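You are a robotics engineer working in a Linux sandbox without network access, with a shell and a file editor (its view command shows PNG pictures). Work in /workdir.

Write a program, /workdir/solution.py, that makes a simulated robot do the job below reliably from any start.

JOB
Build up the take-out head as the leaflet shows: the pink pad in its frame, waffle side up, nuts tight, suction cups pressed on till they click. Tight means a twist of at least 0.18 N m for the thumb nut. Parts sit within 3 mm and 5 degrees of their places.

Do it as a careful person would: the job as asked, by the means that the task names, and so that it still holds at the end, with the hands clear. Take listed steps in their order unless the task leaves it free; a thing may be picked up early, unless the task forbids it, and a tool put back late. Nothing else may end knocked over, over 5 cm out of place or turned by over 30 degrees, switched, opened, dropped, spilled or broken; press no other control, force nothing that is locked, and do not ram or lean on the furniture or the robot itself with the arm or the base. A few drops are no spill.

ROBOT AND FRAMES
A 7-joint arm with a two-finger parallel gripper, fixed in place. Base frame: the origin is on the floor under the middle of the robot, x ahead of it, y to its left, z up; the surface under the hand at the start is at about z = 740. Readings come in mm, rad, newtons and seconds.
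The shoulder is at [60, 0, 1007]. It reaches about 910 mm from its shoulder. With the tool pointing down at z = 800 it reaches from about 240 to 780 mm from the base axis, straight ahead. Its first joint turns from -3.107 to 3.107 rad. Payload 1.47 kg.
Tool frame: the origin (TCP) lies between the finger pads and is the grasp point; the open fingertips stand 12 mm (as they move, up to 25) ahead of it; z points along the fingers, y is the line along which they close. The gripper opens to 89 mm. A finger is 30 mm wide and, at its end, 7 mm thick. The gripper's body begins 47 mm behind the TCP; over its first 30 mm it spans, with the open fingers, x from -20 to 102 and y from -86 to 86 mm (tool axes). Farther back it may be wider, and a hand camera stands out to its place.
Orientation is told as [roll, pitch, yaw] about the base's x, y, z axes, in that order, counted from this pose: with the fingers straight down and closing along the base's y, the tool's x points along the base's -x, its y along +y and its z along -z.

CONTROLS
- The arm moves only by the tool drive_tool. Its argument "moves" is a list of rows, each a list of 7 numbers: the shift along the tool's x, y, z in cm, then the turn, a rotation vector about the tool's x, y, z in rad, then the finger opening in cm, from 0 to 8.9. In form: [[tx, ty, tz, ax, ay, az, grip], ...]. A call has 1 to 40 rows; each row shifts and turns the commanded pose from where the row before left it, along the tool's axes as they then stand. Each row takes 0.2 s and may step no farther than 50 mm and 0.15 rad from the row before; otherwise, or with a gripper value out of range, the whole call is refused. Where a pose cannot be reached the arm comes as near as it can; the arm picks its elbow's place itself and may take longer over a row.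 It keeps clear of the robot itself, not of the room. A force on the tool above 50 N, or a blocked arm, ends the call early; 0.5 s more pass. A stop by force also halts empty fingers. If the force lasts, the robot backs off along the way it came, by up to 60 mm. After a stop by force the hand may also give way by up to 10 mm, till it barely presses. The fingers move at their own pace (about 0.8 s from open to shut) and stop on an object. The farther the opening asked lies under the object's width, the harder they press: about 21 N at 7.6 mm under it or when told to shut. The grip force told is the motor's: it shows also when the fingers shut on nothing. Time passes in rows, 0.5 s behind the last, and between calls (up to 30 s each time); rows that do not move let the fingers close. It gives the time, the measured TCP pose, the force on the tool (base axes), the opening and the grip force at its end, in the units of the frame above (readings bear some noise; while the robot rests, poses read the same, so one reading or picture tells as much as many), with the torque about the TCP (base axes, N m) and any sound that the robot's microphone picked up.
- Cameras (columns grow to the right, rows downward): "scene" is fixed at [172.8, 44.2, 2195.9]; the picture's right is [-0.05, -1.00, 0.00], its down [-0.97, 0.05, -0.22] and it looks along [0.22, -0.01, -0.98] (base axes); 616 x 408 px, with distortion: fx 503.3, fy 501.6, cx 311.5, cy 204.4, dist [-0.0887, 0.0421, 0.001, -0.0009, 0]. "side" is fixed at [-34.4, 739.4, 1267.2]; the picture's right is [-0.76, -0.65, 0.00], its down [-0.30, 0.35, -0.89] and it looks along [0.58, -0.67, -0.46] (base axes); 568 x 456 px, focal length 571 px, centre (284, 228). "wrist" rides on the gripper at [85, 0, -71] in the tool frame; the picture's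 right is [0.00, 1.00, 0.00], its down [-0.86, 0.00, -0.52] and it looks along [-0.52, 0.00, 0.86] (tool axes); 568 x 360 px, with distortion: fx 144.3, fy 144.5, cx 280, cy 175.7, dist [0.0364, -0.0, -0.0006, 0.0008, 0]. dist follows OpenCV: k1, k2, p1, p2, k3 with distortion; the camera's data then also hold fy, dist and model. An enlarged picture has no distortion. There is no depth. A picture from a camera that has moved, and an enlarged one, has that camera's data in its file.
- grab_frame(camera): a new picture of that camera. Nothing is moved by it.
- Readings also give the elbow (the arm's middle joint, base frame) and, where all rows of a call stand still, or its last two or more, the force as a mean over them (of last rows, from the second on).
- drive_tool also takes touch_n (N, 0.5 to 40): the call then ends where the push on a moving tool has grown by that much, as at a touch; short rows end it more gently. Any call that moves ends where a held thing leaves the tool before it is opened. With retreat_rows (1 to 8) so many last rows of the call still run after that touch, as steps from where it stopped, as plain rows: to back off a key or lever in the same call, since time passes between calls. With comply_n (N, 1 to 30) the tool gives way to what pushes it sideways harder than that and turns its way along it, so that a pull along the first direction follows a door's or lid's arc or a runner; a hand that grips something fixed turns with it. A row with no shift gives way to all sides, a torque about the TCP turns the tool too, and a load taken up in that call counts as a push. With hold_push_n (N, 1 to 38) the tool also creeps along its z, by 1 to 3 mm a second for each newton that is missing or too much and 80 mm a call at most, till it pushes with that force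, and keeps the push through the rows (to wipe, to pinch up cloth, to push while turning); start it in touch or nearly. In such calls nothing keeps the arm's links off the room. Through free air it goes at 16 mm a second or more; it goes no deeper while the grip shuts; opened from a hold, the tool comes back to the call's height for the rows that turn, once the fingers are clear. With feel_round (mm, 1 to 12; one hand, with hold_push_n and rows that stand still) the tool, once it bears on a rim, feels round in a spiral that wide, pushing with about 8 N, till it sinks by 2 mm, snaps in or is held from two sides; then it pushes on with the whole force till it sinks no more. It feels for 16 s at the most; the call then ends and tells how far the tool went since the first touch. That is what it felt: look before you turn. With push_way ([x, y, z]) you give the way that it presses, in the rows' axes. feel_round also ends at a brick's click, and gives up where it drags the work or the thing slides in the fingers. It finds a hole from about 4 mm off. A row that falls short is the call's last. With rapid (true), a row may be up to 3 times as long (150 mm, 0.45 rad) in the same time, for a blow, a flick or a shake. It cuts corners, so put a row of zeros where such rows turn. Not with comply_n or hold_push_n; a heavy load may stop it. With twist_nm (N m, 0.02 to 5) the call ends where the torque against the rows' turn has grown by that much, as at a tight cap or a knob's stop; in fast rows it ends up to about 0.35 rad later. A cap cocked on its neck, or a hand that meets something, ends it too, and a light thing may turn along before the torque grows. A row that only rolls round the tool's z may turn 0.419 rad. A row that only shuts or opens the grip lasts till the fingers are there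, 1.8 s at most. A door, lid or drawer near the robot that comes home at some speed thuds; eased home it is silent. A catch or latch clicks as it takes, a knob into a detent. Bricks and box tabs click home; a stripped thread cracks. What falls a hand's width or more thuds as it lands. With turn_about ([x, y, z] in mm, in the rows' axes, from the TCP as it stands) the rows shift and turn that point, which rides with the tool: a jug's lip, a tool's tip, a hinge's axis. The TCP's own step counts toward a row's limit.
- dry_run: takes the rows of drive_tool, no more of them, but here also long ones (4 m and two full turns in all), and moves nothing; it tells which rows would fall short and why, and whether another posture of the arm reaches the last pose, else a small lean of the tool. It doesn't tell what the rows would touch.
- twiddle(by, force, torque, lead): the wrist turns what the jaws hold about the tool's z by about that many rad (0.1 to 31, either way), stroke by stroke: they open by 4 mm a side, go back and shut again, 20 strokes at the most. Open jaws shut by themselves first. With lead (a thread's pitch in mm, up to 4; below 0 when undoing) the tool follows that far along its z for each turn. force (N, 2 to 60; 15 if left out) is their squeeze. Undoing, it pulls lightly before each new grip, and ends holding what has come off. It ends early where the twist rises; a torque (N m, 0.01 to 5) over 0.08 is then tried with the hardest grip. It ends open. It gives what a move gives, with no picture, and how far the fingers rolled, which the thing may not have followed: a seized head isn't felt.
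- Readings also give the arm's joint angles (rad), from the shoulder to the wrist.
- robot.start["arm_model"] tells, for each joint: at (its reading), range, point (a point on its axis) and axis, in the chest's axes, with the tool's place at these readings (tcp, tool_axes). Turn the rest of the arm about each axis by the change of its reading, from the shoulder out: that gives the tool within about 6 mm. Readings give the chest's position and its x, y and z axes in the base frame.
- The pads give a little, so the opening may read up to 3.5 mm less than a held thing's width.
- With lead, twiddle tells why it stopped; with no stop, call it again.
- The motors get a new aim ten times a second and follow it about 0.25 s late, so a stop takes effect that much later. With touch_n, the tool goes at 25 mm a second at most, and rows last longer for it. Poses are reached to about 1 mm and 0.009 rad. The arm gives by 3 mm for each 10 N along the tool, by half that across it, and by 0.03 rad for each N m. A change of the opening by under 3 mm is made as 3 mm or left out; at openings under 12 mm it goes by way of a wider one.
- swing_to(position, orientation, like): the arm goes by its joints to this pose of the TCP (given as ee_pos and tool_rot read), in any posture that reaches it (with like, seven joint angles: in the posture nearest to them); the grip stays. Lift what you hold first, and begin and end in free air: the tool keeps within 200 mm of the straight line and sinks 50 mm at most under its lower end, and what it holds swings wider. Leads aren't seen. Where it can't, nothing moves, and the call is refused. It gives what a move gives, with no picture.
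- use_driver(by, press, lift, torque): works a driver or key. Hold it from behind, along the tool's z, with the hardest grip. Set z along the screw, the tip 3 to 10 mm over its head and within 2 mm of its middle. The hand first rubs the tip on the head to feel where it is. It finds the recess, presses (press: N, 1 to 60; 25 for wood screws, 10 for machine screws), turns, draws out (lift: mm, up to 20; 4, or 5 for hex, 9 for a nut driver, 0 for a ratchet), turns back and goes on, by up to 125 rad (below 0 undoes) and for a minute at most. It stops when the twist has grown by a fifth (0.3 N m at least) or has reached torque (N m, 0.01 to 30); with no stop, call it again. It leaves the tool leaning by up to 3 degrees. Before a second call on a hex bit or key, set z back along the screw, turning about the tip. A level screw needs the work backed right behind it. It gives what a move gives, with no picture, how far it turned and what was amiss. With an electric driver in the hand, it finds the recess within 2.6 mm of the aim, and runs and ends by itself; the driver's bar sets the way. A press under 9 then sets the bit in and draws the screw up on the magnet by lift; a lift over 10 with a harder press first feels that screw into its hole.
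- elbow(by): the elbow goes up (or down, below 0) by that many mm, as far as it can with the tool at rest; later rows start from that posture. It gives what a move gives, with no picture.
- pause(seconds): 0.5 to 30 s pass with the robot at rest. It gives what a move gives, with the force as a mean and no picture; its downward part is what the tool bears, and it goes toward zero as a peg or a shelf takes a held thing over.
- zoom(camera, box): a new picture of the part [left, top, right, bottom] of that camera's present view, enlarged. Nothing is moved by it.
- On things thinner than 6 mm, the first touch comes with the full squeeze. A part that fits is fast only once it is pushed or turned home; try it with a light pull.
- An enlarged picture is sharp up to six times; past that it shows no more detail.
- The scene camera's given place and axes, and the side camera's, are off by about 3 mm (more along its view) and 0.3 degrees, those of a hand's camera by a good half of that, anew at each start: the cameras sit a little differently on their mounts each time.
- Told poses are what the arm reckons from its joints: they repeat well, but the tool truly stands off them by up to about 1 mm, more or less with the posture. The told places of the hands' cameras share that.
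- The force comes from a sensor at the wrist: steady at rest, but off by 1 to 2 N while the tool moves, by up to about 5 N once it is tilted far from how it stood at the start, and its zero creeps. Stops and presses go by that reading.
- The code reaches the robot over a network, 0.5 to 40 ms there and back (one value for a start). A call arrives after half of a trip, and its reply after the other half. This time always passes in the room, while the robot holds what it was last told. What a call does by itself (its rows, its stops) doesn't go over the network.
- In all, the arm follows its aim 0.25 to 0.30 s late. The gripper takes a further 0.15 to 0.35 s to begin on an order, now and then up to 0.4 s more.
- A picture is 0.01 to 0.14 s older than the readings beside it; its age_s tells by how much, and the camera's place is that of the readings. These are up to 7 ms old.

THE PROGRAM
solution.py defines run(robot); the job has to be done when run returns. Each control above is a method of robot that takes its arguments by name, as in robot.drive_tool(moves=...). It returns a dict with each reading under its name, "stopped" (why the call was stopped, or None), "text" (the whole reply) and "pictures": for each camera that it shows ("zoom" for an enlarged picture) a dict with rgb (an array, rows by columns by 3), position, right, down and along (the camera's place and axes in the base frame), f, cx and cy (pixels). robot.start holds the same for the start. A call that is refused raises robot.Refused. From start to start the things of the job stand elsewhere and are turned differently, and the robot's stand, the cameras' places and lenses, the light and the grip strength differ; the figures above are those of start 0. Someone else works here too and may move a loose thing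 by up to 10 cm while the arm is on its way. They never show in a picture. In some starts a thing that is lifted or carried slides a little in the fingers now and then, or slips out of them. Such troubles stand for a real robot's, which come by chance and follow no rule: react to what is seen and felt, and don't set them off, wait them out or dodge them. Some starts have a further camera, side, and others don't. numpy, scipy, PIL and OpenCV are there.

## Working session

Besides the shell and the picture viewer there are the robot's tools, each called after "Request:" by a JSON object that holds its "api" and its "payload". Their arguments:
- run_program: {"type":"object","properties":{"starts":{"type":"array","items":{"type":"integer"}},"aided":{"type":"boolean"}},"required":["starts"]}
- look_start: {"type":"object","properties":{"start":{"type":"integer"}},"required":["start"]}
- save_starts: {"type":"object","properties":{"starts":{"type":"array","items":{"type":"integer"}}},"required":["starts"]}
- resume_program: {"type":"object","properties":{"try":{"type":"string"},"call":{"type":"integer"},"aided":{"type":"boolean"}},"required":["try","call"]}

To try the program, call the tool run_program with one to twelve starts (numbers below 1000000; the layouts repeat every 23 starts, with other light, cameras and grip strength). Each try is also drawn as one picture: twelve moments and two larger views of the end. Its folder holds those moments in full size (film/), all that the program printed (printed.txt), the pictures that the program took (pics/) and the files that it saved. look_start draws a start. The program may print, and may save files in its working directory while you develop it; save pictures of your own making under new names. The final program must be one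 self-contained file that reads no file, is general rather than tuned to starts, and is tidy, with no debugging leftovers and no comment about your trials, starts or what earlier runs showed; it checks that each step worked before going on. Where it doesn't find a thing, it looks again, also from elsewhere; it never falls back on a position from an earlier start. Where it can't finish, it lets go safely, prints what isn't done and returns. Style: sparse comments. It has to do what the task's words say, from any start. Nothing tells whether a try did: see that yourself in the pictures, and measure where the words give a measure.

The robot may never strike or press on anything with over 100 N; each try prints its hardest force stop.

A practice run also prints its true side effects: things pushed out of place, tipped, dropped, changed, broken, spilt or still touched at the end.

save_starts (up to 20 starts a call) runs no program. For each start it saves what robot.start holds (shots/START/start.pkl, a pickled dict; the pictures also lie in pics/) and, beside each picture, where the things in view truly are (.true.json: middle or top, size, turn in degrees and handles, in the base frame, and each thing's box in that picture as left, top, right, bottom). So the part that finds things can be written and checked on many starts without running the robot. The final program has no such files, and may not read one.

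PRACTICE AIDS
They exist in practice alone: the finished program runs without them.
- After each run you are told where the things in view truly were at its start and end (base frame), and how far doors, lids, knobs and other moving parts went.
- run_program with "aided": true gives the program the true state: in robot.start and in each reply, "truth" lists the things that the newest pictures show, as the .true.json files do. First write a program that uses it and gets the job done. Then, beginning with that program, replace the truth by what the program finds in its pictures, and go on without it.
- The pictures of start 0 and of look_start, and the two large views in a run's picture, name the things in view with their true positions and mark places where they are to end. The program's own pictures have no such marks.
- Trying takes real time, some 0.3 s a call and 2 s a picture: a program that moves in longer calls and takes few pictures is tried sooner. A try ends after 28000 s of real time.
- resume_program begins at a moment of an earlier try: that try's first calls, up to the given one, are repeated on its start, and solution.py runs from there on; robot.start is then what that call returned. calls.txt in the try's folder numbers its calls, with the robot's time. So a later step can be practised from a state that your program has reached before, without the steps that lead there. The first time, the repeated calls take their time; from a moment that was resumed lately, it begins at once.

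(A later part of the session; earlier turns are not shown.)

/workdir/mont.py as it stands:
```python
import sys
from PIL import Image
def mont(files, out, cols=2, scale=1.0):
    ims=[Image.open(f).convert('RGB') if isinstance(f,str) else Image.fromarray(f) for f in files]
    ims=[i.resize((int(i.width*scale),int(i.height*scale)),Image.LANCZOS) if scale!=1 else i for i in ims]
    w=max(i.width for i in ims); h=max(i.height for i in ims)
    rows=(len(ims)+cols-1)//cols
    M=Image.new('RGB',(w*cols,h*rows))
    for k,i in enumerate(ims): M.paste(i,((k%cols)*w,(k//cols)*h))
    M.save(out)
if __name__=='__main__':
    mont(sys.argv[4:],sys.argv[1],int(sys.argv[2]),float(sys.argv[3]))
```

```bash
cd /workdir && cat src/h_hand.py src/i_job.py
```

```text
# ---------------------------------------------------------------- looking for, taking and putting things

TRAVEL = 885.0


class Hand:
    def __init__(self, robot):
        self.arm = Arm(robot)
        self.eyes, self.bench = Eyes(robot, self.arm), Bench(self.arm)
        self.thing, self.held, self.seen, self.zero = None, None, None, np.zeros(3)

    def go(self, *goals, **options):
        self.expect(self.arm.move(*goals, **options))

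    def expect(self, stop=None):
        """Raises Trouble if the held thing is gone or the arm was stopped."""
        if self.thing and (self.arm.gap < self.thing.kind.width / 2 or stop and self.let_slip()):
            thing, self.thing = self.thing, None
            thing.at = flat(*self.arm.at[:2, 3], TABLE)
            self.bench.loose.append(thing)
            raise Trouble(f"the {thing.kind.name} slipped out of the fingers")
        if stop:
            raise Trouble(f"the arm was stopped: {stop}")

    def let_slip(self):
        self.arm.drive([], still=5)
        return self.arm.gap < self.thing.kind.width / 2

    def drawn_in(self, tool, radius):
        place = tool[:3, 3]
        return shifted(tool, -heading(self.arm.bearing(place)) * max(0, self.arm.distance(place) - radius))

    def over(self, tool):
        """The pose at travel height over this one, drawn in as far as the reach asks."""
        high = shifted(tool, UP * max(0, TRAVEL - tool[2, 3]))
        options = (self.drawn_in(high, self.arm.distance(high[:3, 3]) - inward) for inward in range(0, 80, 5))
        return next((option for option in options if self.arm.reaches(option)), high)

    def travel(self, goal):
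        first, last = self.over(self.arm.aim), self.over(goal)
        leaflet = [] if self.bench.leaflet is None else LEAFLET.placed(self.bench.leaflet)
        points = hand_points(round(max(self.arm.gap, self.arm.opening)))
        for radius in (1e4, 600, 480):
            goals = [first, self.drawn_in(first, radius), self.drawn_in(last, radius), last]
            goals = [goal for goal, before in zip(goals, [self.arm.aim] + goals) if not np.allclose(goal, before)]
            if all(self.arm.reaches(tool) and clearance(apply(tool, points), leaflet) > 12
                   for tool in self.arm.route(goals)[1::2]):
                break
        self.go(*goals, step=32 if self.thing else 45)
        self.arm.raise_elbow()
        self.go(goal, step=25, still=2)
        self.zero = self.arm.force

    def park(self, side=-1):
        place = self.arm.shoulder + 330 * heading(0.95 * side)
        self.travel(pose((*place[:2], 1020), tool_turn(0.95 * side + PI)))

    # looking

    def scene_views(self):
        self.park()
        return [self.eyes.look([(x + i, y + j, TABLE) for i in (-115, 115) for j in (-210, 210)], 45, "scene")
                for x in (355, 585, 815) for y in (-340, 80, 500)]

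    def overlook(self, place, half=130.0, distance=170.0):
        """A view of the hand camera of the table round this place, or None."""
        place = np.array([*place[:2], TABLE])
        for tilt in (0, 0.3, 0.6, 0.85):
            turns = [tool_turn(yaw, tilt) for yaw in np.arange(12) * PI / 6]
            tools = [pose(place - turn @ (40, 0, distance + 60 * tilt), turn) for turn in turns]
            tool = self.bench.best(tools, 30, watch=place + np.array([(0, 0, 5)]))
            if tool is not None:
                self.arm.opening = 30
                self.travel(tool)
                return self.eyes.look(place, half)
        return None

    def sweep(self):
        """Views of the hand camera all over the table."""
        for radius, count, way in ((400, 5, 1), (600, 7, -1), (780, 7, 1)):
            for bearing in np.linspace(-0.85, 0.95, count)[::way]:
                place = self.arm.shoulder + radius * heading(bearing)
                view = self.overlook(place, 150, 210)
                if view:
                    yield place, view

    def take_in(self, views, low=(200, -600), high=(1000, 760)):
        self.bench.update(Plan(views, low, high, 14, self.bench.standing()))

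    def search(self, kind, near):
        """Looks for things of this kind: near a place, with the scene camera, and all over the table."""
        def found():
            return sum(thing.kind is kind for thing in self.bench.loose + self.bench.built) >= kind.count

        view = None if near is None else self.overlook(near)
        if view:
            self.take_in([view], near[:2] - 170, near[:2] + 170)
        if not found():
            self.take_in(self.scene_views())
        if not any(thing.kind is kind for thing in self.bench.loose):
            for place, view in self.sweep():
                self.take_in([view], place[:2] - 190, place[:2] + 190)
                if found():
                    break

    def examine(self, thing, at, spans, sigmas, margin=12.0):
        """The thing's pose near this one, as the hand camera sees it now, and how well it matches.

        Spans and sigmas count away from the camera, across its view and upward.
        """
        view = self.eyes.look(apply(at, thing.kind.corners), margin)
        scale, axes = np.r_[np.ones(5), not thing.kind.round], rot(UP * (yaw_of(view.at) - PI / 2))
        at, match, share = fit(view, thing.kind.shape, at, spans * scale, sigmas * scale, self.bench.solids(thing), axes)
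        return at, match * min(1, 3 * share)

    def sight(self, thing, tool, opening):
        """Goes to look at a loose thing; tells whether it stands where it was thought to."""
        self.arm.opening = opening
        self.travel(backed(tool))
        at, match = self.examine(thing, thing.at, (9, 9, 0, 0, 0, 0.1), (8, 8, 0.3, 0, 0, 0.1), 18)
        if match < 0.55:
            self.bench.loose.remove(thing)
            self.search(thing.kind, thing.middle())
            raise Trouble(f"the {thing.kind.name} wasn't where it had been")
        moved, thing.at = np.abs(apply(at, thing.kind.corners) - apply(thing.at, thing.kind.corners)).max(), at
        return moved < 6

    def in_hand(self, guess):
        """Where the held thing seems to be in the tool's axes, if it hasn't slid along the fingers."""
        kind, at = self.thing.kind, self.arm.at @ guess
        view = self.eyes.look(apply(at, kind.corners))
        at, match, _ = fit(view, kind.shape, at, (6, 0.8, 0, 0, 0, 0), (4, 0.6, 0, 0, 0, 0), axes=self.arm.at[:3, :3])
        return inverse(self.arm.at) @ at, match

    def has_slid(self):
        (before, first_match), (now, match) = self.seen, self.in_hand(self.seen[0])
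        return norm(now[:3, 3] - before[:3, 3]) > 0.7 or match < 0.65 * first_match

    # taking

    def approach(self, thing, choose, opening):
        """Looks at the thing from the pose that choose gives and goes down to it; gives that pose, or None."""
        for _ in range(3):
            tool = choose()
            if tool is None:
                return None
            if self.sight(thing, tool, opening):
                final = choose()
                if final is not None and np.abs(final - tool)[:3, :3].max() < 0.3 and norm((final - tool)[:3, 3]) < 12:
                    self.go(backed(final, 32), step=20)
                    return final
        raise Trouble(f"the {thing.kind.name} doesn't stay put")

    def pick(self, thing, goal=None):
        """Takes and lifts the thing, in a hold that also suits its goal; tells whether there was one."""
        kind, bench = thing.kind, self.bench

        def choose():
            for hold in holds_of(kind):
                tool = bench.grasp(thing, thing.at, hold)
                if tool is not None and (goal is None or bench.grasp(thing, goal, hold) is not None):
                    return tool
            return None

        tool = self.approach(thing, choose, kind.width + SPARE)
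        if tool is None:
            return False
        way_out = np.zeros(3)
        if thing.at[2, 3] < TABLE + 5 and bench.headroom(thing) < 2:
            slides = bench.slides(thing, tool, kind.width, (12, 24, 42))
            way_out = min(slides, key=lambda slide: norm(slide[0]) - 8 * min(slide[1], 6), default=[way_out])[0]
        self.go(tool, step=5, touch_n=5)
        self.arm.grip(0)
        if not kind.width - 8 < self.arm.gap < kind.width + 2.5:
            raise Trouble(f"the fingers missed the {kind.name}")
        squaring = wrap(yaw_of(self.arm.at[:, [1, 0]]) - yaw_of(thing.at) - PI / 2, PI)
        held = inverse(self.arm.at) @ thing.at @ flat(yaw=squaring)
        held[1, 3] = 0
        bench.loose.remove(thing)
        self.thing, self.held = thing, held
        self.seen = self.in_hand(held)
        if way_out.any():
            self.go(shifted(tool, 0.5 * UP), shifted(tool, way_out + 0.5 * UP), step=6)
        self.go(shifted(tool, way_out + 40 * UP), step=15)
        return True

    def drag(self, thing):
        """Draws a long part along the table to where it can be taken."""
        arm, bench, gap = self.arm, self.bench, 24 if thing.kind is ARM else 0

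        def choose():
            tools = (bench.best(tools, gap, thing) for tools in bench.handles(thing))
            return next((tool for tool in tools if tool is not None), None)

        def cost(slide):
            shift, room = slide
            return max(0, arm.distance(thing.middle() + shift) - 660) + 3 * max(0, 35 - room) + 0.15 * norm(shift)

        tool = None if thing.kind.round or thing.kind is PAD else self.approach(thing, choose, gap)
        if tool is None:
            raise Trouble(f"the hand can't get at the {thing.kind.name}")
        slides = list(bench.slides(thing, tool, gap, range(30, 241, 30)))
        if not slides:
            raise Trouble(f"the {thing.kind.name} is hemmed in")
        shift = min(slides, key=cost)[0]
        if thing.kind is PLATE:
            self.go(backed(tool, 6), step=5, touch_n=5)
            self.lower(tool[2, 3] - 1, 2.0)
        else:
            self.go(tool, step=5, touch_n=5)
            arm.grip(0)
        stop = arm.shift(shift * (1 + (thing.kind is not ARM) * 12 / norm(shift)), step=5, touch_n=14)
        thing.at = shifted(thing.at, shift * ((arm.at - tool)[:3, 3] @ shift / (shift @ shift) if stop else 1))
        arm.move(shifted(arm.at, -2 * shift / norm(shift) * (thing.kind is not ARM)))
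        arm.grip(gap)
        self.go(backed(arm.aim), step=15)
        bench.loose.remove(thing)
        self.search(thing.kind, thing.middle())

    def fetch(self, thing):
        """Brings a thing out into the open."""
        if self.pick(thing):
            self.set_down()
        else:
            self.drag(thing)

    # putting

    def lower(self, height, force, least=-2.5):
        """Sinks toward this height of the TCP, giving way sideways, till the hand bears that force.

        Gives how far over the height it stays.
        """
        arm = self.arm
        for _ in range(30):
            load, left = arm.force - self.zero, arm.at[2, 3] - height
            if load[2] > force or left < least + 0.7:
                break
            if load[2] < 1.2 and left > 2:
                arm.shift(UP * (height + least - arm.aim[2, 3]), step=3, touch_n=3.5)
                self.expect(arm.drive([], still=2))
            else:
                self.expect(arm.shift(np.r_[0.25 * load[:2], -1.5], still=2))
        return arm.at[2, 3] - height

    def let_go(self):
        """Eases off, opens the fingers and stands back; gives the thing."""
        thing, arm = self.thing, self.arm
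        arm.move(arm.at)
        self.thing, thing.at = None, levelled(arm.at @ self.held)
        self.bench.loose.append(thing)
        arm.grip(thing.kind.width + SPARE)
        self.go(backed(arm.aim), step=15, still=2)
        return thing

    def set_down(self):
        """Puts the held thing on a free part of the table."""
        thing = self.thing
        spot = flat(*self.bench.free_spot(thing, self.arm.at[:3, 3]))
        tool = self.bench.grasp(thing, spot, self.hold(), np.arange(12) * PI / 6)
        if tool is None:
            raise Trouble(f"there is no room to put the {thing.kind.name} down")
        self.travel(shifted(tool, 35 * UP))
        self.lower(tool[2, 3], 2.5)
        self.let_go().at[2, 3] = TABLE

    def hold(self):
        return inverse(self.held)

    def insert(self, goal, entry, depth, force):
        """Brings the held thing to its goal, which it enters from entry mm over it, till at most depth are left."""
        kind, tool = self.thing.kind, self.bench.grasp(self.thing, goal, self.hold())
        if tool is None:
            raise Trouble(f"the hand can't get at the place of the {kind.name}")
        self.travel(shifted(tool, UP * max(entry + 20, 40)))
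        if self.has_slid():
            raise Trouble(f"the {kind.name} slid in the fingers")
        self.go(shifted(tool, UP * (entry + 4)), step=8, touch_n=5)
        offsets = [(0, 0, 0)] + [radius * heading(k * 2 * PI / n) for radius, n in ((1.3, 5), (2.6, 7)) for k in range(n)]
        for offset in offsets:
            self.go(shifted(tool, offset + UP * (self.arm.at[2, 3] - tool[2, 3])), still=2)
            left = self.lower(tool[2, 3], force)
            if left < depth:
                return
            self.go(shifted(self.arm.at, 4 * UP))
        self.go(shifted(self.arm.aim, UP * (entry + 10 - left)), step=6)
        raise Trouble(f"the {kind.name} doesn't go into its place")


# ---------------------------------------------------------------- the job

class Job(Hand):
    def find_head(self, views):
        """Finds the leaflet and the head in these views; tells whether the head was there."""
        bench, low, high = self.bench, (300, -450), (900, 650)
        plan = Plan(views, low, high, DECK, bench.standing())
        fits = [fit(plan.view_of(at[:3, 3]), HEAD, at, (8, 8, 0, 0, 0, 0.05), (8, 8, 0.3, 0, 0, 0.05))
                for at in plan.outlines(HEAD, DECK, 5, True)]
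        fits = [(match, at) for at, match, share in fits if match > 0.58 and share > 0.5]
        bench.head = max(fits, key=lambda pair: pair[0])[1] if fits else None
        return bool(fits)

    def find_leaflet(self, view):
        guesses = [flat(840, 150, TABLE, turn - PI / 2) for turn in (-0.25, 0, 0.25)]
        fits = [fit(view, LEAFLET, at, (130, 420, 0, 0, 0, 0.15), (100, 100, 0.5, 0, 0, 0.2)) for at in guesses]
        at, match, share = max(fits, key=lambda result: result[1])
        self.bench.leaflet = at if match > 0.55 and share > 0.3 else None
        return self.bench.leaflet is not None

    def survey(self):
        arm, bench, eyes = self.arm, self.bench, self.eyes
        views = self.scene_views()
        if not self.find_leaflet(eyes.look([(x, y, TABLE + z) for x, z in ((650, 0), (1100, 270)) for y in (-400, 700)], 0, "scene")):
            self.travel(pose((480, 150, 1040), tool_turn(PI + 0.3, 0.9)))
            self.find_leaflet(eyes.look([(850, y, TABLE + z) for z in (0, 270) for y in (-400, 700)]))
        if not self.find_head(views) and not any(self.find_head([view]) for _, view in self.sweep()):
            raise Trouble("the head wasn't found")
        rough, shots = bench.head, []
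        arm.opening = 60
        corners = apply(rough, [(x, y, z) for x in (-128, 128) for y in (-40, 40) for z in (10, 60)])
        for yaw, height, along in ((0.8, 125, 0), (2.35, 125, 0), (3.9, 125, 0), (5.5, 125, 0), (4.7, 210, 40), (1.6, 210, -40)):
            place = apply(rough, (along, 0, height))
            self.travel(self.over(pose(place, tool_turn(arm.bearing(place) + yaw))))
            shots.append(eyes.look(corners, 8))
        bench.head = eyes.calibrate(shots, rough)
        error = np.r_[(bench.head - rough)[:2, 3], 0]
        eyes.scene = shifted(eyes.scene, error)
        for view in views:
            view.at = eyes.scene
        if bench.leaflet is not None:
            bench.leaflet = shifted(bench.leaflet, error)
        self.take_in(views)

    def take(self, kind, goal):
        """Takes a thing of this kind in a hold that suits its goal."""
        for _ in range(5):
            if not any(thing.kind is kind for thing in self.bench.loose):
                self.search(kind, None)
            things = [thing for thing in self.bench.loose if thing.kind is kind]
            if not things:
                raise Trouble(f"no {kind.name} was found")
            thing = min(things, key=lambda thing: norm(thing.middle() - goal[:3, 3]) + 500 * thing.failures)
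            thing.failures += 1
            if self.pick(thing, goal):
                thing.failures -= 1
                return
            self.fetch(thing)
        raise Trouble(f"no {kind.name} could be taken")

    def confirm(self, thing, goal, spans=(2, 2, 0, 0, 0, 0.02)):
        """Checks that the thing sits at its goal."""
        guess = goal @ flat(yaw=PI * round(yaw_of(inverse(goal) @ thing.at) / PI))
        at, match = self.examine(thing, guess, spans, (1.5, 1.5, 0.5, 0.02, 0.02, 0.02))
        off = inverse(guess) @ at
        if match < 0.5 or norm(off[:3, 3]) > 2 or norm(rotvec(off[:3, :3])) > 0.04:
            raise Trouble(f"the {thing.kind.name} doesn't sit in its place")
        thing.at = levelled(at)

    def already_at(self, kind, goal):
        """The thing that an earlier attempt left over this goal, if any."""
        return next((thing for thing in self.bench.loose if thing.kind is kind
                     and norm((thing.at - goal)[:2, 3]) < 4 and thing.at[2, 3] > goal[2, 3] - 4), None)

    def lay(self, kind, goal, entry):
        self.take(kind, goal)
        self.insert(goal, entry, 1.6, 6.0)
        thing = self.let_go()
        self.confirm(thing, goal)
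        return thing

    def nut_height(self, nut, seat):
        """How far over its seat the nut stands on the stud."""
        at, match = self.examine(nut, shifted(seat, 7 * UP), (0, 1.5, 9, 0, 0, 0), (0.2, 1, 9, 0, 0, 0))
        if match < 0.5:
            raise Trouble("the nut isn't on its stud")
        nut.at = at
        return at[2, 3] - seat[2, 3]

    def arc(self, nut, seat):
        """The poses of the longest clockwise stroke round the seated nut."""
        solids, bearing = self.bench.solids(nut), self.arm.bearing(seat[:3, 3])
        for tilt in (0, 0.17, 0.35, 0.52):
            runs, step = [[]], 0.13 if tilt else 0.4
            for yaw in np.arange(PI + 2.2, PI - 2.21, -step):
                tool = flat(*seat[:3, 3], bearing + yaw) @ hold_of(NUT, tilt)
                if self.arm.reaches(tool, shifted(tool, 15 * UP)) and clearance(apply(tool, hand_points(35)), solids) > 1:
                    runs[-1].append(tool)
                else:
                    runs.append([])
            run = max(runs, key=len)
            if len(run) * step > 1.1:
                return run, step
        raise Trouble("the hand can't turn the nut")

    def screw(self, seat, entry):
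        arm = self.arm
        nut = self.already_at(NUT, seat)
        if nut is None:
            self.take(NUT, seat)
            self.insert(seat, entry, entry - 2.5, 3.0)
            nut = self.let_go()
        arc, step = self.arc(nut, seat)
        arm.opening = NUT.width + SPARE
        self.travel(shifted(arc[len(arc) // 2], 35 * UP))
        height = self.nut_height(nut, seat)
        self.go(shifted(arc[0], 35 * UP))
        self.go(shifted(arc[0], height * UP), step=5, touch_n=5)
        for stroke in range(math.ceil(2.5 * entry / PITCH * 2 * PI / (step * (len(arc) - 1)))):
            arm.grip(0)
            push = 3.0 if height > 5 else 0.5
            stop = arm.drive([shifted(tool, (height - push) * UP) for tool in arc], twist_nm=0.13)
            arm.grip(NUT.width + SPARE)
            done = int(np.argmax([np.trace(tool[:3, :3].T @ arm.at[:3, :3]) for tool in arc]))
            self.expect(arm.drive([shifted(tool, height * UP) for tool in arc[done::-1]], still=1))
            height = self.nut_height(nut, seat)
            if stop and height < 1:
                break
        else:
            raise Trouble("the nut doesn't run down")
        for twist in (0.26, 0.23, 0.2, 0.2):
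            self.go(shifted(arc[0], height * UP))
            arm.grip(0)
            turns = [shifted(seat @ flat(yaw=-0.025 * k) @ inverse(seat) @ arc[0], height * UP) for k in range(36)]
            stop = arm.drive(turns, twist_nm=twist)
            arm.grip(NUT.width + SPARE)
            if stop and "torque" in stop:
                self.go(backed(arm.aim), step=15)
                return nut
        raise Trouble("the nut doesn't get tight")

    def plug(self, seat):
        arm = self.arm
        self.take(CUP, seat)
        heard = len(arm.sounds)
        self.insert(seat, NIPPLE - SHOULDER, 4.0, 12.0)
        cup = self.let_go()
        self.confirm(cup, seat)
        for force in (16, 24):
            if any("snap" in sound or "click" in sound for sound in arm.sounds[heard:]):
                return cup
            top = seat[:3, 3] + UP * CUP.height
            tools = (self.bench.best([poke(top, yaw, tilt) for yaw in CUP.turns], 0, cup) for tilt in TILTS)
            tool = next(tool for tool in tools if tool is not None)
            arm.opening = 0
            self.travel(shifted(tool, 15 * UP))
            self.lower(tool[2, 3], force, -6)
            self.go(backed(tool), step=15)
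        return cup

    def clear_arms_way(self):
        """Moves loose things away from where the arms are to go."""
        ways = [solid for side in (-1, 1) for solid in Shape().block(20, 120, 0, 60, side * OUTER).placed(self.bench.head)]
        for _ in range(8):
            near = [thing for thing in self.bench.loose if clearance(apply(thing.at, thing.kind.shape.points), ways) < 22]
            if near:
                self.fetch(near[0])

    def steps(self):
        bench = self.bench
        yield "find the head", self.survey
        head = bench.head
        yield "backing plate", lambda: self.lay(PLATE, head @ flat(z=DECK), INNER_TIP - DECK)
        yield "pad", lambda: self.lay(PAD, flat(*bench.built[0].at[:2, 3], head[2, 3] + DECK + POCKET, yaw_of(head)), 5)
        top = DECK + PLATE.height
        yield "pad frame", lambda: self.lay(FRAME, head @ flat(z=top), INNER_TIP - top)
        top += FRAME.height
        for side in (-1, 1):
            yield "nut on the frame", lambda: self.screw(head @ flat(side * INNER, 0, top), INNER_TIP - top)
        yield "room for the arms", self.clear_arms_way
        for side in (-1, 1):
            yield "cup arm", lambda: self.lay(ARM, head @ flat(side * OUTER, 0, GROOVE, PI / 2), OUTER_TIP - GROOVE)
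        for side in (-1, 1):
            yield "nut on an arm", lambda: self.screw(head @ flat(side * OUTER, 0, GROOVE + 14), OUTER_TIP - GROOVE - 14)
        for bar, x in itertools.product([thing for thing in bench.built if thing.kind is ARM], (-FITTING, FITTING)):
            yield "suction cup", lambda: self.plug(flat(*apply(bar.at, (x, 0, 0))[:2], head[2, 3] + GROOVE + SHOULDER))

    def recover(self):
        """Gets the hand empty and clear of everything."""
        arm = self.arm
        if self.thing:
            arm.shift(UP * max(0, TRAVEL - 20 - arm.aim[2, 3]), step=8)
            self.set_down()
        else:
            arm.grip(max(arm.opening, arm.gap + 6))
            arm.move(backed(arm.aim, 30), step=8)

    def work(self, name, step):
        for _ in range(8):
            try:
                if self.troubled:
                    self.recover()
                self.troubled = False
                thing = step()
            except Trouble as trouble:
                print(f"{name}: {trouble}")
                self.troubled = True
            else:
                if thing:
                    self.bench.loose.remove(thing)
                    self.bench.built.append(thing)
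                return True
        return False


def run(robot):
    job = Job(robot)
    job.troubled = False
    for name, step in job.steps():
        if not job.work(name, step):
            print(f"Not done: {name}, and the steps after it.")
            job.recover()
            break
    else:
        print("The take-out head is built.")
    job.park()
```

```bash
cd /workdir && cat src/c_fit.py src/d_find.py src/g_bench.py
```

```text
# ---------------------------------------------------------------- fitting shapes to pictures

def camera_pose(picture):
    axes = np.array([picture["right"], picture["down"], picture["along"]]).T
    return pose(picture["position"], Rotation.from_matrix(axes).as_matrix())


def edge_maps(image):
    """How clearly an edge runs through each pixel, for 8 directions of its normal; soft shadows drop out."""
    sharp = cv2.GaussianBlur(image, (0, 0), 0.9) - cv2.GaussianBlur(image, (0, 0), 4)
    across, down = (cv2.Sobel(sharp, cv2.CV_32F, *order, scale=1 / 8) for order in ((1, 0), (0, 1)))
    xx, xy, yy = (cv2.GaussianBlur(a.mean(axis=2), (0, 0), 0.8) for a in (across * across, across * down, down * down))
    floor = (0.7 + 0.018 * cv2.GaussianBlur(image.mean(axis=2), (0, 0), 3)) ** 2
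    maps = []
    for angle in np.arange(8) * PI / 4:
        lead = np.maximum((xx - yy) * math.cos(angle) + 2 * xy * math.sin(angle), 0)
        maps.append(lead ** 2 / ((xx + yy + 1e-6) * (xx + yy + floor)))
    return np.array(maps, np.float32)


def direction_bins(normals):
    return np.rint(np.arctan2(normals[:, 1], normals[:, 0]) * 8 / PI).astype(int) % 8


class View:
    """An enlarged picture, the pose of its camera, and the solids that cover part of it."""

    def __init__(self, picture, at, covers=()):
        self.rgb, self.at, self.covers = picture["rgb"], at, covers
        self.image = cv2.GaussianBlur(self.rgb.astype(np.float32), (0, 0), 0.7)
        self.focal, self.centre = picture["f"], np.array([picture["cx"], picture["cy"]]) - 0.5
        self.size = np.array(self.rgb.shape[1::-1])
        self.maps = {}

    def pixels(self, points):
        """Pixels of points that are given in the camera's axes."""
        return self.focal * points[..., :2] / np.maximum(points[..., 2:], 1.0) + self.centre

    def project(self, points):
        return self.pixels(apply(inverse(self.at), points))

    def inside(self, pixels, margin=3):
        return ((pixels >= margin) & (pixels <= self.size - 1 - margin)).all(axis=-1)

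    def sample(self, pixels):
        pixels = pixels.astype(np.float32)
        return cv2.remap(self.image, pixels[..., 0], pixels[..., 1], cv2.INTER_LINEAR,
                         borderMode=cv2.BORDER_REPLICATE)

    def edges(self, blur):
        if not self.maps:
            self.maps[0] = edge_maps(self.rgb.astype(np.float32))
        if blur not in self.maps:
            self.maps[blur] = np.array([cv2.GaussianBlur(layer, (0, 0), blur) for layer in self.maps[0]])
        return self.maps[blur]


class Trace:
    """How sharply a picture changes across each visible edge point of a shape."""

    def __init__(self, view, shape, relative, covers, reach):
        eye = inverse(relative)[:3, 3]
        points, tangents = shape.edges(eye)
        pixels = view.pixels(apply(relative, points))
        along = view.pixels(apply(relative, points + 0.1 * tangents)) - pixels
        keep = ~hidden(points, eye, shape.solids)
        self.possible = int(keep.sum())
        keep &= view.inside(pixels) & ~hidden(apply(view.at @ relative, points), view.at[:3, 3], [*covers, *view.covers])
        self.view, self.points, self.pixels, self.reach = view, points[keep], pixels[keep], reach
        along = along[keep] / np.maximum(np.linalg.norm(along[keep], axis=1, keepdims=True), 1e-9)
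        self.normals = along[:, ::-1] * (1, -1)
        self.strength = np.zeros((len(self.points), 2 * reach + 1))
        if len(self.points):
            grid = self.pixels[:, None] + np.arange(-reach - 7, reach + 8)[:, None] * self.normals[:, None]
            level = sum(view.sample(grid + k * along[:, None]) for k in (-2, -1, 0, 1, 2)) / 5
            slope = np.gradient(level, axis=1)
            slope -= ndimage.median_filter(slope, (1, 11, 1))
            light = ndimage.uniform_filter1d(level.mean(axis=2), 9, axis=1)
            self.slope = np.sqrt((slope ** 2).mean(axis=2))[:, 7:-7]
            self.strength = self.slope / (0.45 + 0.008 * light[:, 7:-7])

    def offsets(self, relative):
        """How far each edge point moves across its edge with the shape at another pose."""
        return ((self.view.pixels(apply(relative, self.points)) - self.pixels) * self.normals).sum(axis=1)

    def peaks(self):
        """For each point the offset of the nearest clear edge in the picture, and its weight."""
        if not len(self.points):
            return np.zeros(0), np.zeros(0)
        left, middle, right = self.slope[:, :-2], self.slope[:, 1:-1], self.slope[:, 2:]
        steps = np.arange(1 - self.reach, self.reach)
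        worth = np.where((middle >= left) & (middle > right), self.strength[:, 1:-1], 0)
        best = (np.sqrt(worth) * np.exp(-0.5 * (steps / (0.6 * self.reach)) ** 2)).argmax(axis=1)
        rows = np.arange(len(best))
        left, middle, right, worth = (a[rows, best] for a in (left, middle, right, worth))
        fine = 0.5 * (left - right) / np.minimum(left - 2 * middle + right, -1e-6)
        return steps[best] + np.clip(fine, -0.5, 0.5), worth ** 2 / (worth ** 2 + 1.5)


def jacobian(trace, relative_of, values, scales):
    here = trace.offsets(relative_of(values))
    steps = np.diag(1e-3 * scales)
    return np.array([trace.offsets(relative_of(values + step)) - here for step in steps]).T * 1e3


def scan(view, shape, guess, spans, covers, axes, count):
    """Tries a grid of changes to the pose; gives the best few and the grid's steps."""
    to_camera, spans = inverse(view.at), np.array(spans, float)
    trace = Trace(view, shape, to_camera @ guess, covers, 2)
    if len(trace.points) < 8:
        return [], 0 * spans
    rows = np.arange(0, len(trace.points), 1 + len(trace.points) // 200)
    points, bins = trace.points[rows], direction_bins(trace.normals[rows])
    moved = [view.project(apply(nudged(guess, step, axes), points)) for step in np.diag(spans) * 1e-3]
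    sway = np.percentile(np.linalg.norm(moved - trace.pixels[rows], axis=2), 85, axis=1) * 1e3
    cell = 1.5
    while np.prod(2 * np.rint(sway / cell) + 1) > 40000:
        cell *= 1.2
    counts = np.rint(sway / cell).astype(int)
    ranges = [np.arange(-n, n + 1) * span / max(n, 1) for n, span in zip(counts, spans)]
    shifts, turns = (np.array(list(itertools.product(*part))) for part in (ranges[:3], ranges[3:]))
    moves = (shifts @ axes.T @ to_camera[:3, :3].T).astype(np.float32)
    maps, scores = view.edges(round(0.45 * cell, 1)), []
    for turn in turns:
        seen = apply(to_camera @ nudged(guess, np.r_[0, 0, 0, turn], axes), points).astype(np.float32)
        pixels = np.clip(view.pixels(seen + moves[:, None]) + 0.5, 0, view.size - 1).astype(np.int32)
        scores.append(maps[bins, pixels[..., 1], pixels[..., 0]].mean(axis=1))
    scores = np.array(scores).T.reshape(2 * counts + 1)
    tops = np.argwhere(scores == ndimage.maximum_filter(scores, 3, mode="nearest"))
    tops = tops[np.argsort(-scores[tuple(tops.T)])[:count]]
    return [np.array([r[i] for r, i in zip(ranges, top)]) for top in tops], spans / np.maximum(counts, 1) * (cell > 2.5)


def refine(sights, shape, values, priors, sigmas):
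    """Fits the values to the edges in sights of (view, relative_of, covers).

    Gives the values, the share of edge points that match and the share of them that is in view.
    """
    values, sigmas = np.array(values, float), np.array(sigmas, float)
    for reach, slack in ((6, 3.0), (4, 2.0), (3, 1.2), (3, 0.8), (3, 0.8)):
        normal, pull = np.eye(len(values)), (priors - values) / sigmas
        matched = seen = possible = 0
        for view, relative_of, covers in sights:
            trace = Trace(view, shape, relative_of(values), covers, reach)
            offsets, weights = trace.peaks()
            moves = jacobian(trace, relative_of, values, sigmas)
            matched += ((weights > 0.5) & (np.abs(offsets) < 1.3)).sum()
            seen, possible = seen + len(offsets), possible + trace.possible
            weights = 0.3 * weights / (1 + (offsets / slack) ** 2) ** 2
            normal += moves.T @ (moves * weights[:, None])
            pull += moves.T @ (weights * offsets)
        values = values + sigmas * np.linalg.solve(normal, pull)
    return values, matched / max(seen, 1), seen / max(possible, 1)


def fit(view, shape, guess, spans, sigmas, covers=(), axes=np.eye(3), tries=3):
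    """The pose near guess at which the shape matches the view, the match and the share in view.

    The spans that are searched and the sigmas that are expected are for shifts along the axes
    and turns about them.
    """
    to_camera, zero, results = inverse(view.at), np.zeros(6), []

    def relative_of(change):
        return to_camera @ nudged(guess, change, axes)

    starts, steps = scan(view, shape, guess, spans, covers, axes, tries)
    for start in starts or [zero]:
        if steps.any():
            start = start + sum(scan(view, shape, nudged(guess, start, axes), 1.3 * steps, covers, axes, 1)[0])
        change, match, share = refine([(view, relative_of, covers)], shape, start, zero, np.maximum(sigmas, 1e-5))
        results.append((nudged(guess, change, axes), match, share))
    return max(results, key=lambda result: result[1])



# ---------------------------------------------------------------- finding things

def tint(colours):
    """Hue in degrees and saturation of colours that are given as shares of the table's."""
    hsv = cv2.cvtColor(np.atleast_2d(colours).astype(np.float32).reshape(-1, 1, 3), cv2.COLOR_RGB2HSV)
    return hsv[:, 0, 0].reshape(np.shape(colours)[:-1]), hsv[:, 0, 1].reshape(np.shape(colours)[:-1])


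def coloured(colours, kind, least=0.22):
    hue, saturation = tint(colours)
    return ((hue - kind.hues[0]) % 360 < kind.hues[1] - kind.hues[0]) & (saturation > least)


class Plan:
    """Several views put together as one picture of a level plane, seen from above."""
    CELL = 2.0

    def __init__(self, views, low, high, height, covers=()):
        self.views, self.low = views, np.array(low, float)
        xs, ys = np.meshgrid(*(np.arange(a, b, self.CELL) for a, b in zip(low, high)))
        grid = np.dstack([xs, ys, 0 * xs + TABLE + height])
        self.colours, self.depth = np.ones(grid.shape, np.float32), np.zeros(xs.shape)
        self.source = np.full(xs.shape, -1)
        for index, view in enumerate(views):
            pixels = view.project(grid)
            depth = np.minimum(pixels, view.size - 1 - pixels).min(axis=2)
            coarse = grid[2::4, 2::4]
            covered = hidden(coarse.reshape(-1, 3), view.at[:3, 3], [*covers, *view.covers]).reshape(coarse.shape[:2])
            depth[cv2.resize(covered.astype(np.float32), xs.shape[::-1]) > 0.1] = 0
            if (depth > 0).sum() > 400:
                image, better = view.sample(np.clip(pixels, -9, 9999)), depth > self.depth
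                self.colours[better] = image[better] / np.maximum(np.median(image[depth > 0], axis=0), 1)
                self.depth[better], self.source[better] = depth[better], index
        self.maps = None

    def cell(self, place):
        cell = np.rint((np.asarray(place)[..., :2] - self.low) / self.CELL).astype(int)
        return tuple(np.clip(cell, 0, np.array(self.depth.shape[::-1]) - 1).T[::-1])

    def view_of(self, place):
        return self.views[self.source[self.cell(place)]]

    def blobs(self, kind):
        """Poses of the patches that have the colour and about the size of this kind."""
        mask = coloured(cv2.GaussianBlur(self.colours, (0, 0), 0.8), kind).astype(np.uint8)
        mask = cv2.morphologyEx(mask, cv2.MORPH_OPEN, np.ones((3, 3)))
        found = []
        for contour in cv2.findContours(mask, cv2.RETR_EXTERNAL, cv2.CHAIN_APPROX_NONE)[0]:
            share = cv2.contourArea(contour) * self.CELL ** 2 / (kind.length * kind.width)
            middle, (a, b), angle = cv2.minAreaRect(contour)
            yaw = math.radians(angle + 90 * (a < b))
            if 0.15 < share < 3.5:
                spare = (max(a, b) * self.CELL - kind.length) / 2
                for along in (-spare, spare) if kind.round and share > 1.4 and spare > 10 else (0,):
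                    found.append(flat(*(self.low + np.array(middle) * self.CELL), TABLE, yaw) @ flat(along))
        return found

    def outlines(self, shape, height, count, turns):
        """The poses at which the shape's edges at this height match best, lengthwise and crosswise."""
        if self.maps is None:
            self.maps = np.array([cv2.GaussianBlur(layer, (0, 0), 0.9) for layer in edge_maps(140 * self.colours)])
        level = np.abs(shape.points[:, 2] - height) < 1
        points, normals = shape.points[level][::2], np.cross(shape.tangents[level][::2], UP)
        groups = (np.abs(normals[:, 0]) > 0.7).astype(int)
        border = int(np.linalg.norm(points[:, :2], axis=1).max() / self.CELL) + 2
        maps, (rows, columns) = np.pad(self.maps, ((0, 0), (border,) * 2, (border,) * 2)), self.depth.shape
        best, best_yaw = np.zeros((2, rows, columns), np.float32)
        for yaw in np.linspace(0, PI, 2 * border if turns else 1, endpoint=False):
            turn, totals = rot(UP * yaw).T, np.zeros((2, rows, columns), np.float32)
            cells = np.rint((points @ turn)[:, :2] / self.CELL).astype(int) + border
            for (column, row), direction, group in zip(cells, direction_bins(normals @ turn), groups):
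                totals[group] += maps[direction, row:row + rows, column:column + columns]
            score = np.sqrt(totals[0] * totals[1] / np.bincount(groups).prod())
            best_yaw[score > best], best = yaw, np.maximum(best, score)
        tops = np.argwhere((best == ndimage.maximum_filter(best, 15)) & (best > 0.12) & (self.depth > 0))
        tops = tops[np.argsort(-best[tuple(tops.T)])[:count]]
        return [flat(*(self.low + top[::-1] * self.CELL), TABLE, best_yaw[tuple(top)]) for top in tops]

    def things(self, kind, covers):
        """What may be things of this kind, with how well each matches, the best first."""
        guesses = self.blobs(kind) if kind.hues else []
        if kind in (FRAME, ARM, NUT):
            outlines = self.outlines(kind.shape, min(kind.height, 19 if kind.round else 14), 14, not kind.round)
            guesses += [at for at in outlines if self.has_colour(kind, at)
                        and all(norm(at[:2, 3] - other[:2, 3]) > 15 for other in guesses)]
        found = []
        for guess in guesses:
            view, turn = self.view_of(guess[:3, 3]), 0 if kind.round else 0.15
            at, match, share = fit(view, kind.shape, guess, (10, 10, 0, 0, 0, turn), (8, 8, 0.3, 0, 0, turn), covers)
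            found.append((match * min(1, 2 * share), Thing(kind, at)))
        return sorted(found, key=lambda pair: -pair[0])

    def has_colour(self, kind, at):
        spots = np.array([(x * kind.length, y * kind.width, 0) for x in (-0.3, 0.3) for y in (-0.2, 0, 0.2)])
        colour = np.median(self.colours[self.cell(apply(at, spots))], axis=0)
        if kind.hues:
            return coloured(colour, kind, 0.1) or colour.min() > 1.1
        return colour.mean() < 0.9 and tint(colour)[1] < 0.33


# ---------------------------------------------------------------- what stands where, and how to get at it

SPARE = 9.0        # the fingers open this much wider than a part
HOVER = 48.0       # the hand stands this far back to look
TILTS = (0, 0.17, -0.17, 0.35, -0.35, 0.52, 0.7, 0.85)


def hold_of(kind, tilt=0.0, offset=0.0):
    """The tool's pose in the axes of a part that it holds."""
    turn, dip = tool_turn(0, tilt), abs(math.sin(tilt))
    tip = (offset, 0, kind.grip[0]) + turn[:, 2] * (kind.grip[1] + 6 * dip)
    back = max(0, 2 + 15.5 * dip - tip[2]) / math.cos(tilt)
    return pose(tip - turn[:, 2] * (fingertip(kind.width) + back), turn)


def holds_of(kind):
    """The ways to hold a part, the plainest first."""
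    offsets = (0, 6, 10) if kind.round or kind is PAD else (0, 15, 30, 42)
    ways = {(tilt, side * offset) for tilt in TILTS[:-1] for offset in offsets for side in (-1, 1)}
    ways = sorted(ways, key=lambda way: (abs(way[0] - 0.01) + 0.3 * (way[1] / offsets[-1]) ** 2, way))
    return [hold_of(kind, *way) for way in ways]


def poke(place, yaw, tilt):
    """The tool's pose with the lowest corner, or the middle, of the shut fingertips at this place."""
    turn = tool_turn(yaw, tilt)
    return pose(place - turn @ (-15 * np.sign(tilt), 0, fingertip(0)), turn)


def backed(tool, distance=HOVER):
    """The pose from which the hand comes in to this one."""
    return shifted(tool, (UP - tool[:3, 2]) * distance / 2)


class Bench:
    def __init__(self, arm):
        self.arm, self.head, self.leaflet = arm, None, None
        self.loose, self.built = [], []

    def standing(self):
        """The solids of the leaflet, the head and what is built on it."""
        solids = [solid for thing in self.built for solid in thing.solids()]
        for shape, at in ((HEAD, self.head), (LEAFLET, self.leaflet)):
            solids += [] if at is None else shape.placed(at)
        return solids

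    def solids(self, but=None):
        return self.standing() + [solid for thing in self.loose if thing is not but for solid in thing.solids()]

    def update(self, plan):
        """Takes over the loose things that a plan shows, and keeps those that lie outside it."""
        old, standing, self.loose = self.loose, self.standing(), []
        for kind in KINDS:
            wanted = kind.count - sum(thing.kind is kind for thing in self.built)
            found = [(match, thing) for match, thing in plan.things(kind, standing) if match > 0.5] if wanted else []
            found += [(0.6 if plan.depth[plan.cell(thing.middle())] < 15 else 0.3, thing) for thing in old if thing.kind is kind]
            for match, thing in sorted(found, key=lambda pair: -pair[0]):
                core = apply(thing.at, np.linspace(-0.3, 0.3, 7)[:, None] * (kind.length, 0, 0) + 6 * UP)
                if wanted and match > 0.4 and clearance(core, self.solids()) > 2:
                    self.loose.append(thing)
                    wanted -= 1

    def room(self, tool, gap, solids):
        """How far the hand stays from everything on its way in to this pose; below 0 where it can't go."""
        points = hand_points(round(gap))
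        if apply(tool, points)[:, 2].min() < TABLE + 1 or not self.arm.reaches(tool, backed(tool), shifted(tool, 40 * UP)):
            return -1
        ways = [backed(tool, back) for back in (0, 7, 15, 30, HOVER)] + [shifted(backed(tool), 40 * UP)]
        return clearance(np.vstack([apply(way, points) for way in ways]), solids)

    def best(self, tools, gap, but=None, watch=None):
        """The tool pose with most room, a free view of the watched points and least turning; or None."""
        solids, now, best, lowest = self.solids(but), self.arm.split(self.arm.aim)[1], None, np.inf

        def turning(tool):
            yaw = self.arm.split(tool)[1]
            return 0.6 * abs(yaw - now) + 3 * max(0, abs(yaw - PI) - 1.9)

        for tool in sorted(tools, key=turning):
            room = self.room(tool, gap, solids) if turning(tool) < lowest else -1
            if room > 1.2:
                cost = turning(tool) + max(0, 9 - room)
                if watch is not None:
                    cost += 12 * hidden(watch, apply(backed(tool), (85, 0, -71)), solids).mean()
                if cost < lowest:
                    best, lowest = tool, cost
        return best

    def grasp(self, thing, at, hold, turns=None):
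        """The best tool pose for this hold on the thing when it stands at this pose."""
        kind = thing.kind
        tools = [levelled(at) @ flat(yaw=turn) @ hold for turn in (kind.turns if turns is None else turns)]
        return self.best(tools, kind.width + SPARE, thing, apply(at, kind.corners * (0.7, 0.7, 0.8) + 3 * UP))

    def slides(self, thing, tool, gap, lengths):
        """The level shifts along which the hand can draw the thing, each with the room that it then has."""
        solids, points = self.solids(thing), apply(thing.at, thing.kind.shape.points[::3])
        both = np.vstack([points, apply(tool, hand_points(round(gap)))])
        start = clearance(both, solids)
        for angle in np.arange(16) * PI / 8:
            for length in range(6, max(lengths) + 1, 6):
                shift = heading(angle) * length
                if clearance(both + shift, solids) < min(start - 0.3 + 0.03 * length, 6):
                    break
                if length in lengths and self.arm.reaches(shifted(tool, shift), shifted(tool, shift + 40 * UP)):
                    yield shift, self.headroom(thing, shift)

    def headroom(self, thing, shift=(0, 0, 0)):
        """How far the thing stays from the others when it is lifted."""
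        points = apply(thing.at, thing.kind.shape.points[::2]) + shift
        return clearance(np.vstack([points + UP * up for up in (0, 8, 16, 24)]), self.solids(thing))

    def handles(self, thing):
        """Tool poses for dragging a long part: in a slab's recess, or on a fitting of an arm."""
        for tilt in (tilt for tilt in TILTS if tilt >= 0):
            tools = []
            for yaw in self.arm.bearing(thing.middle()) + PI + np.arange(-8, 9) * 0.3:
                if thing.kind is ARM:
                    turn, height = tool_turn(yaw, tilt), 17 + 11 * math.tan(min(tilt, 0.7))
                    tools += [pose(apply(thing.at, (x, 0, height)) - turn[:, 2] * fingertip(14), turn)
                              for x in (-FITTING, FITTING)]
                else:
                    floor, lead = POCKET if thing.kind is PLATE else 2, heading(yaw) * max(0, 15 - 19 * tilt) * (tilt > 0)
                    tools += [poke(apply(thing.at, (x, 0, floor)) + lead, yaw, tilt) for x in ((0, -12, 12) if tilt > 0.6 else (0,))]
            yield tools

    def free_spot(self, thing, near):
        """A place in easy reach, away from everything else."""
        solids, places = self.solids(thing), [np.array([x, y, TABLE]) for x in range(340, 581, 30) for y in range(-240, 421, 30)]
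        wanted = thing.kind.length / 2 + 70

        def cost(place):
            room = clearance(place + np.outer((5, 25), UP), solids)
            return 8 * max(0, wanted - room) + 8 * max(0, self.arm.distance(place) - 600) + norm(place[:2] - near[:2])

        return min(places, key=cost)
```

```bash
cd /workdir && cat dbg.py dev.py ed.py t11.py
```

```text
import pickle as _pk, time as _tm
_LOG = open('log.txt', 'w', buffering=1)
_VIEWS = []
def _f(x):
    if isinstance(x, np.ndarray):
        if x.shape == (4, 4): return '[%.1f %.1f %.1f y%.3f l%.3f]' % (*x[:3, 3], yaw_of(x), min(lean_of(x), PI - lean_of(x)))
        return np.round(x, 2).tolist()
    if isinstance(x, (float, np.floating)): return round(float(x), 2)
    if isinstance(x, Thing): return '<%s %s>' % (x.kind.name, _f(x.at))
    if isinstance(x, Kind): return x.name
    if isinstance(x, tuple): return '(' + ' '.join(str(_f(y)) for y in x) + ')'
    if callable(x) or isinstance(x, (list, View, Plan)): return '.'
    return x
def dlog(*a):
    print(*[_f(x) for x in a], file=_LOG)
class Spy:
    def __init__(s, robot):
        s._r = robot; s.start = robot.start; s.Refused = robot.Refused; s.n = 0; s.p = 0
    def __getattr__(s, name):
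        f = getattr(s._r, name)
        def call(**k):
            r = f(**k); s.n += 1
            if name in ('zoom', 'grab_frame'):
                dlog('  #%d' % s.n, name, k.get('camera'), 'pic', s.p); s.p += 1
            elif name != 'dry_run':
                opt = ' '.join('%s=%s' % (a, b) for a, b in k.items() if a not in ('moves', 'position', 'orientation', 'like'))
                stop = (r['stopped'] or '')
                stop = 'TOUCH' if "row's line" in stop else 'TWIST' if 'torque grew' in stop else stop[:150]
                dlog('  #%d' % s.n, name[:2], len(k.get('moves', [])), opt, 't%.0f' % r['time'], *r['ee_pos'], '|', *r['tool_rot'], 'F', *r['contact_force'], 'Mz', r['moment'][2], 'g', r['finger_gap'], r['gripper_force'], 'q3', r['joint angles'][2], stop, ('HEARD ' + str(r['heard'])) if 'heard' in r else '')
            return r
        return call
def _wrap(cls, name, pre=False):
    f = getattr(cls, name)
    def g(self, *a, **k):
        if pre: dlog(name.upper(), *a)
        try: r = f(self, *a, **k)
        except Trouble as e:
            if name in ('take', 'lay', 'screw', 'plug', 'survey', 'recover', 'clear_arms_way'): dlog('TROUBLE in', name, str(e))
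            raise
        if not pre: dlog(name.upper(), *[x for x in a[:2] if not isinstance(x, tuple)], '->', r)
        if name == 'calibrate': dlog('MOUNT', self.mount[:3, 3], rotvec(self.mount[:3, :3]) * 100)
        if name == 'take_in': dlog('LOOSE', *['%s(%.0f,%.0f,%.0f)' % (t.kind.name.split()[-1], *t.at[:3, 3]) for t in self.bench.loose])
        return r
    setattr(cls, name, g)
for _n in ('examine', 'in_hand', 'has_slid', 'lower', 'nut_height', 'find_head', 'find_leaflet', 'take_in', 'approach'):
    if hasattr(Job, _n): _wrap(Job, _n)
for _n in ('take', 'lay', 'screw', 'plug', 'survey', 'recover', 'pick', 'drag', 'fetch', 'set_down', 'insert', 'search', 'clear_arms_way', 'confirm', 'turn_over'):
    if hasattr(Job, _n): _wrap(Job, _n, True)
_wrap(Eyes, 'calibrate')
_zoom = Eyes.zoom
def _z(self, camera, low, high):
    v = _zoom(self, camera, low, high)
    _VIEWS.append(dict(at=v.at, arm=self.arm.at, gap=self.arm.gap, camera=camera)); _pk.dump(_VIEWS, open('views.pkl', 'wb'))
    return v
Eyes.zoom = _z
_run = run
def run(robot):
    _run(Spy(robot))
import pickle, glob
from mont import mont
for f in sorted(glob.glob('/workdir/src/[a-y]_*.py')): exec(open(f).read())
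def overlay(view, items, gamma=.55, scale=2, crop=False):
    img=((view.rgb/255.)**gamma*255).astype(np.uint8); img=cv2.resize(img,None,fx=scale,fy=scale,interpolation=cv2.INTER_CUBIC); allp=[]
    for shape,at,covers in items:
        t=Trace(view,shape,inverse(view.at)@at,covers,3); o,w=t.peaks()
        for p,oo,ww in zip(t.pixels,o,w):
            q=((p+.5)*scale-.5)*8
            cv2.circle(img,(int(q[0]),int(q[1])),8,(0,255,0) if ww>.5 and abs(oo)<1.3 else (255,0,0),-1,cv2.LINE_AA,3); allp.append(q/8)
    if crop and allp:
        a=np.array(allp); lo=np.maximum(a.min(0)-25,0).astype(int); hi=(a.max(0)+25).astype(int); img=img[lo[1]:hi[1],lo[0]:hi[0]]
    return np.ascontiguousarray(img)
import json
from PIL import Image
def pics(run):
    return sorted(glob.glob(f'{run}/pics/*_zoom.png'))
def loadpic(f):
    d=json.load(open(f[:-4]+'.json')); d['rgb']=np.array(Image.open(f).convert('RGB')); return d
def gam(rgb,g=.6): return ((rgb/255.)**g*255).astype(np.uint8)
def loadview(run,n,mount=None):
    d=pickle.load(open(f'{run}/views.pkl','rb'))[n]; p=loadpic(pics(run)[n])
    v=View(p,d['at'] if mount is None else d['arm']@mount,hand_shape(d['gap']).placed(d['arm']) if d['camera']=='wrist' else ()); v.arm=d['arm']; v.gap=d['gap']; return v
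M0=pose((84.22,-1.13,-70.31),Rotation.from_matrix([[.0021,-.8551,-.5184],[1,.0033,-.0014],[.0029,-.5184,.8551]]).as_matrix())
"""usage: python ed.py <<EOF   with blocks:  @@ file / old / == / new"""
import sys
cur=None; blocks=[]
for line in sys.stdin.read().split('\n'):
    if line.startswith('@@ '): cur=[line[3:].strip(),[],None]; blocks.append(cur)
    elif line=='==': cur[2]=[]
    elif cur: (cur[1] if cur[2] is None else cur[2]).append(line)
if blocks and blocks[-1][2] and blocks[-1][2][-1]=='': blocks[-1][2].pop()
files={}
for f,old,new in blocks:
    p='/workdir/'+f if '.' in f else [x for x in __import__('glob').glob('/workdir/src/*.py') if f in x.split('/')[-1]][0]
    s=files.get(p) or open(p).read(); old='\n'.join(old); new='\n'.join(new)
    if '\n...\n' in old:
        a,b=old.split('\n...\n'); assert s.count(a)==1,(f,s.count(a),a); i=s.index(a); j=len(s.rstrip('\n')) if b=='EOF' else s.index(b,i+len(a))+len(b); s=s[:i]+new+s[j:]
    else:
        assert s.count(old)==1,(f,s.count(old),old); s=s.replace(old,new)
    files[p]=s
for p,s in files.items(): open(p,'w').write(s)
print('edited',len(blocks))
from dev import *
for run in ('runs/012_start0','runs/013_start0'):
    vs=[loadview(run,n) for n in range(10,16)]
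    e=Eyes.__new__(Eyes); e.mount=inverse(vs[0].arm)@vs[0].at; print('told',e.mount[:3,3].round(2),(rotvec(e.mount[:3,:3])*100).round(2))
    h=e.calibrate(vs,flat(625,23,740,1.57)); print(h[:3,3].round(2),yaw_of(h),e.mount[:3,3].round(2),(rotvec(e.mount[:3,:3])*100).round(2))
    for p in ((0,0,25),(0,0,70)): print((apply(e.mount@inverse(M0),p)-p).round(2))
```

Request:
{"api": "run_program", "payload": {"starts": [0]}}

```text
start 0: the program ran to its end; ended at 1624 s after 1049 calls; force stops 0; side effects: none; picture: runs/014_start0/film.png
truly, at the start (base frame, mm): backing plate middle [369.0, 247.0, 746.0], turned 30.0 degrees; pink waffle pad middle [527.0, 234.0, 753.0], turned -27.0 degrees; pad frame middle [651.0, 389.0, 747.0], turned 108.0 degrees; cup arm middle [459.0, 24.0, 759.0], turned 163.0 degrees; cup arm middle [843.0, -218.0, 759.0], turned 175.0 degrees; thumb nut middle [552.0, -314.0, 749.0], turned 105.0 degrees; suction cup middle [732.0, 96.0, 751.0], turned 1.0 degrees; thumb nut middle [493.0, -106.0, 749.0], turned -20.0 degrees; suction cup middle [642.0, -158.0, 751.0], turned -175.0 degrees; thumb nut middle [510.0, -208.0, 749.0], turned 112.0 degrees; suction cup middle [320.0, -74.0, 751.0], turned -172.0 degrees; thumb nut middle [571.0, -401.0, 749.0], turned 73.0 degrees; suction cup middle [749.0, -274.0, 751.0], turned 73.0 degrees
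truly, at the end (base frame, mm): backing plate middle [620.0, 20.0, 778.0], turned -90.0 degrees; pink waffle pad middle [620.0, 20.0, 793.0], turned -90.0 degrees; pad frame middle [621.0, 20.0, 791.0], turned 90.0 degrees; cup arm middle [620.0, -88.0, 787.0], turned 90.0 degrees; cup arm middle [621.0, 128.0, 787.0], turned 90.0 degrees; thumb nut middle [620.0, -88.0, 791.0], turned 107.0 degrees; suction cup middle [573.0, 128.0, 809.0], turned 2.0 degrees; thumb nut middle [620.0, -33.0, 807.0], turned -32.0 degrees; suction cup middle [572.0, -88.0, 809.0], turned -175.0 degrees; thumb nut middle [620.0, 73.0, 807.0], turned 104.0 degrees; suction cup middle [503.0, 381.0, 751.0], turned 131.0 degrees; thumb nut middle [620.0, 128.0, 791.0], turned 88.0 degrees; suction cup middle [668.0, -89.0, 809.0], turned 72.0 degrees
backing plate: the backing plate slid in the fingers
nut on the frame: the nut doesn't get tight
nut on an arm: the nut doesn't get tight
suction cup: the suction cup slid in the fingers
suction cup: the suction cup slipped out of the fingers
suction cup: the suction cup wasn't where it had been
suction cup: the suction cup wasn't where it had been
suction cup: the suction cup wasn't where it had been
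suction cup: the suction cup wasn't where it had been
suction cup: the suction cup wasn't where it had been
suction cup: the suction cup wasn't where it had been
suction cup: the suction cup wasn't where it had been
suction cup: the suction cup wasn't where it had been
suction cup: the suction cup wasn't where it had been
Not done: suction cup, and the steps after it.
```

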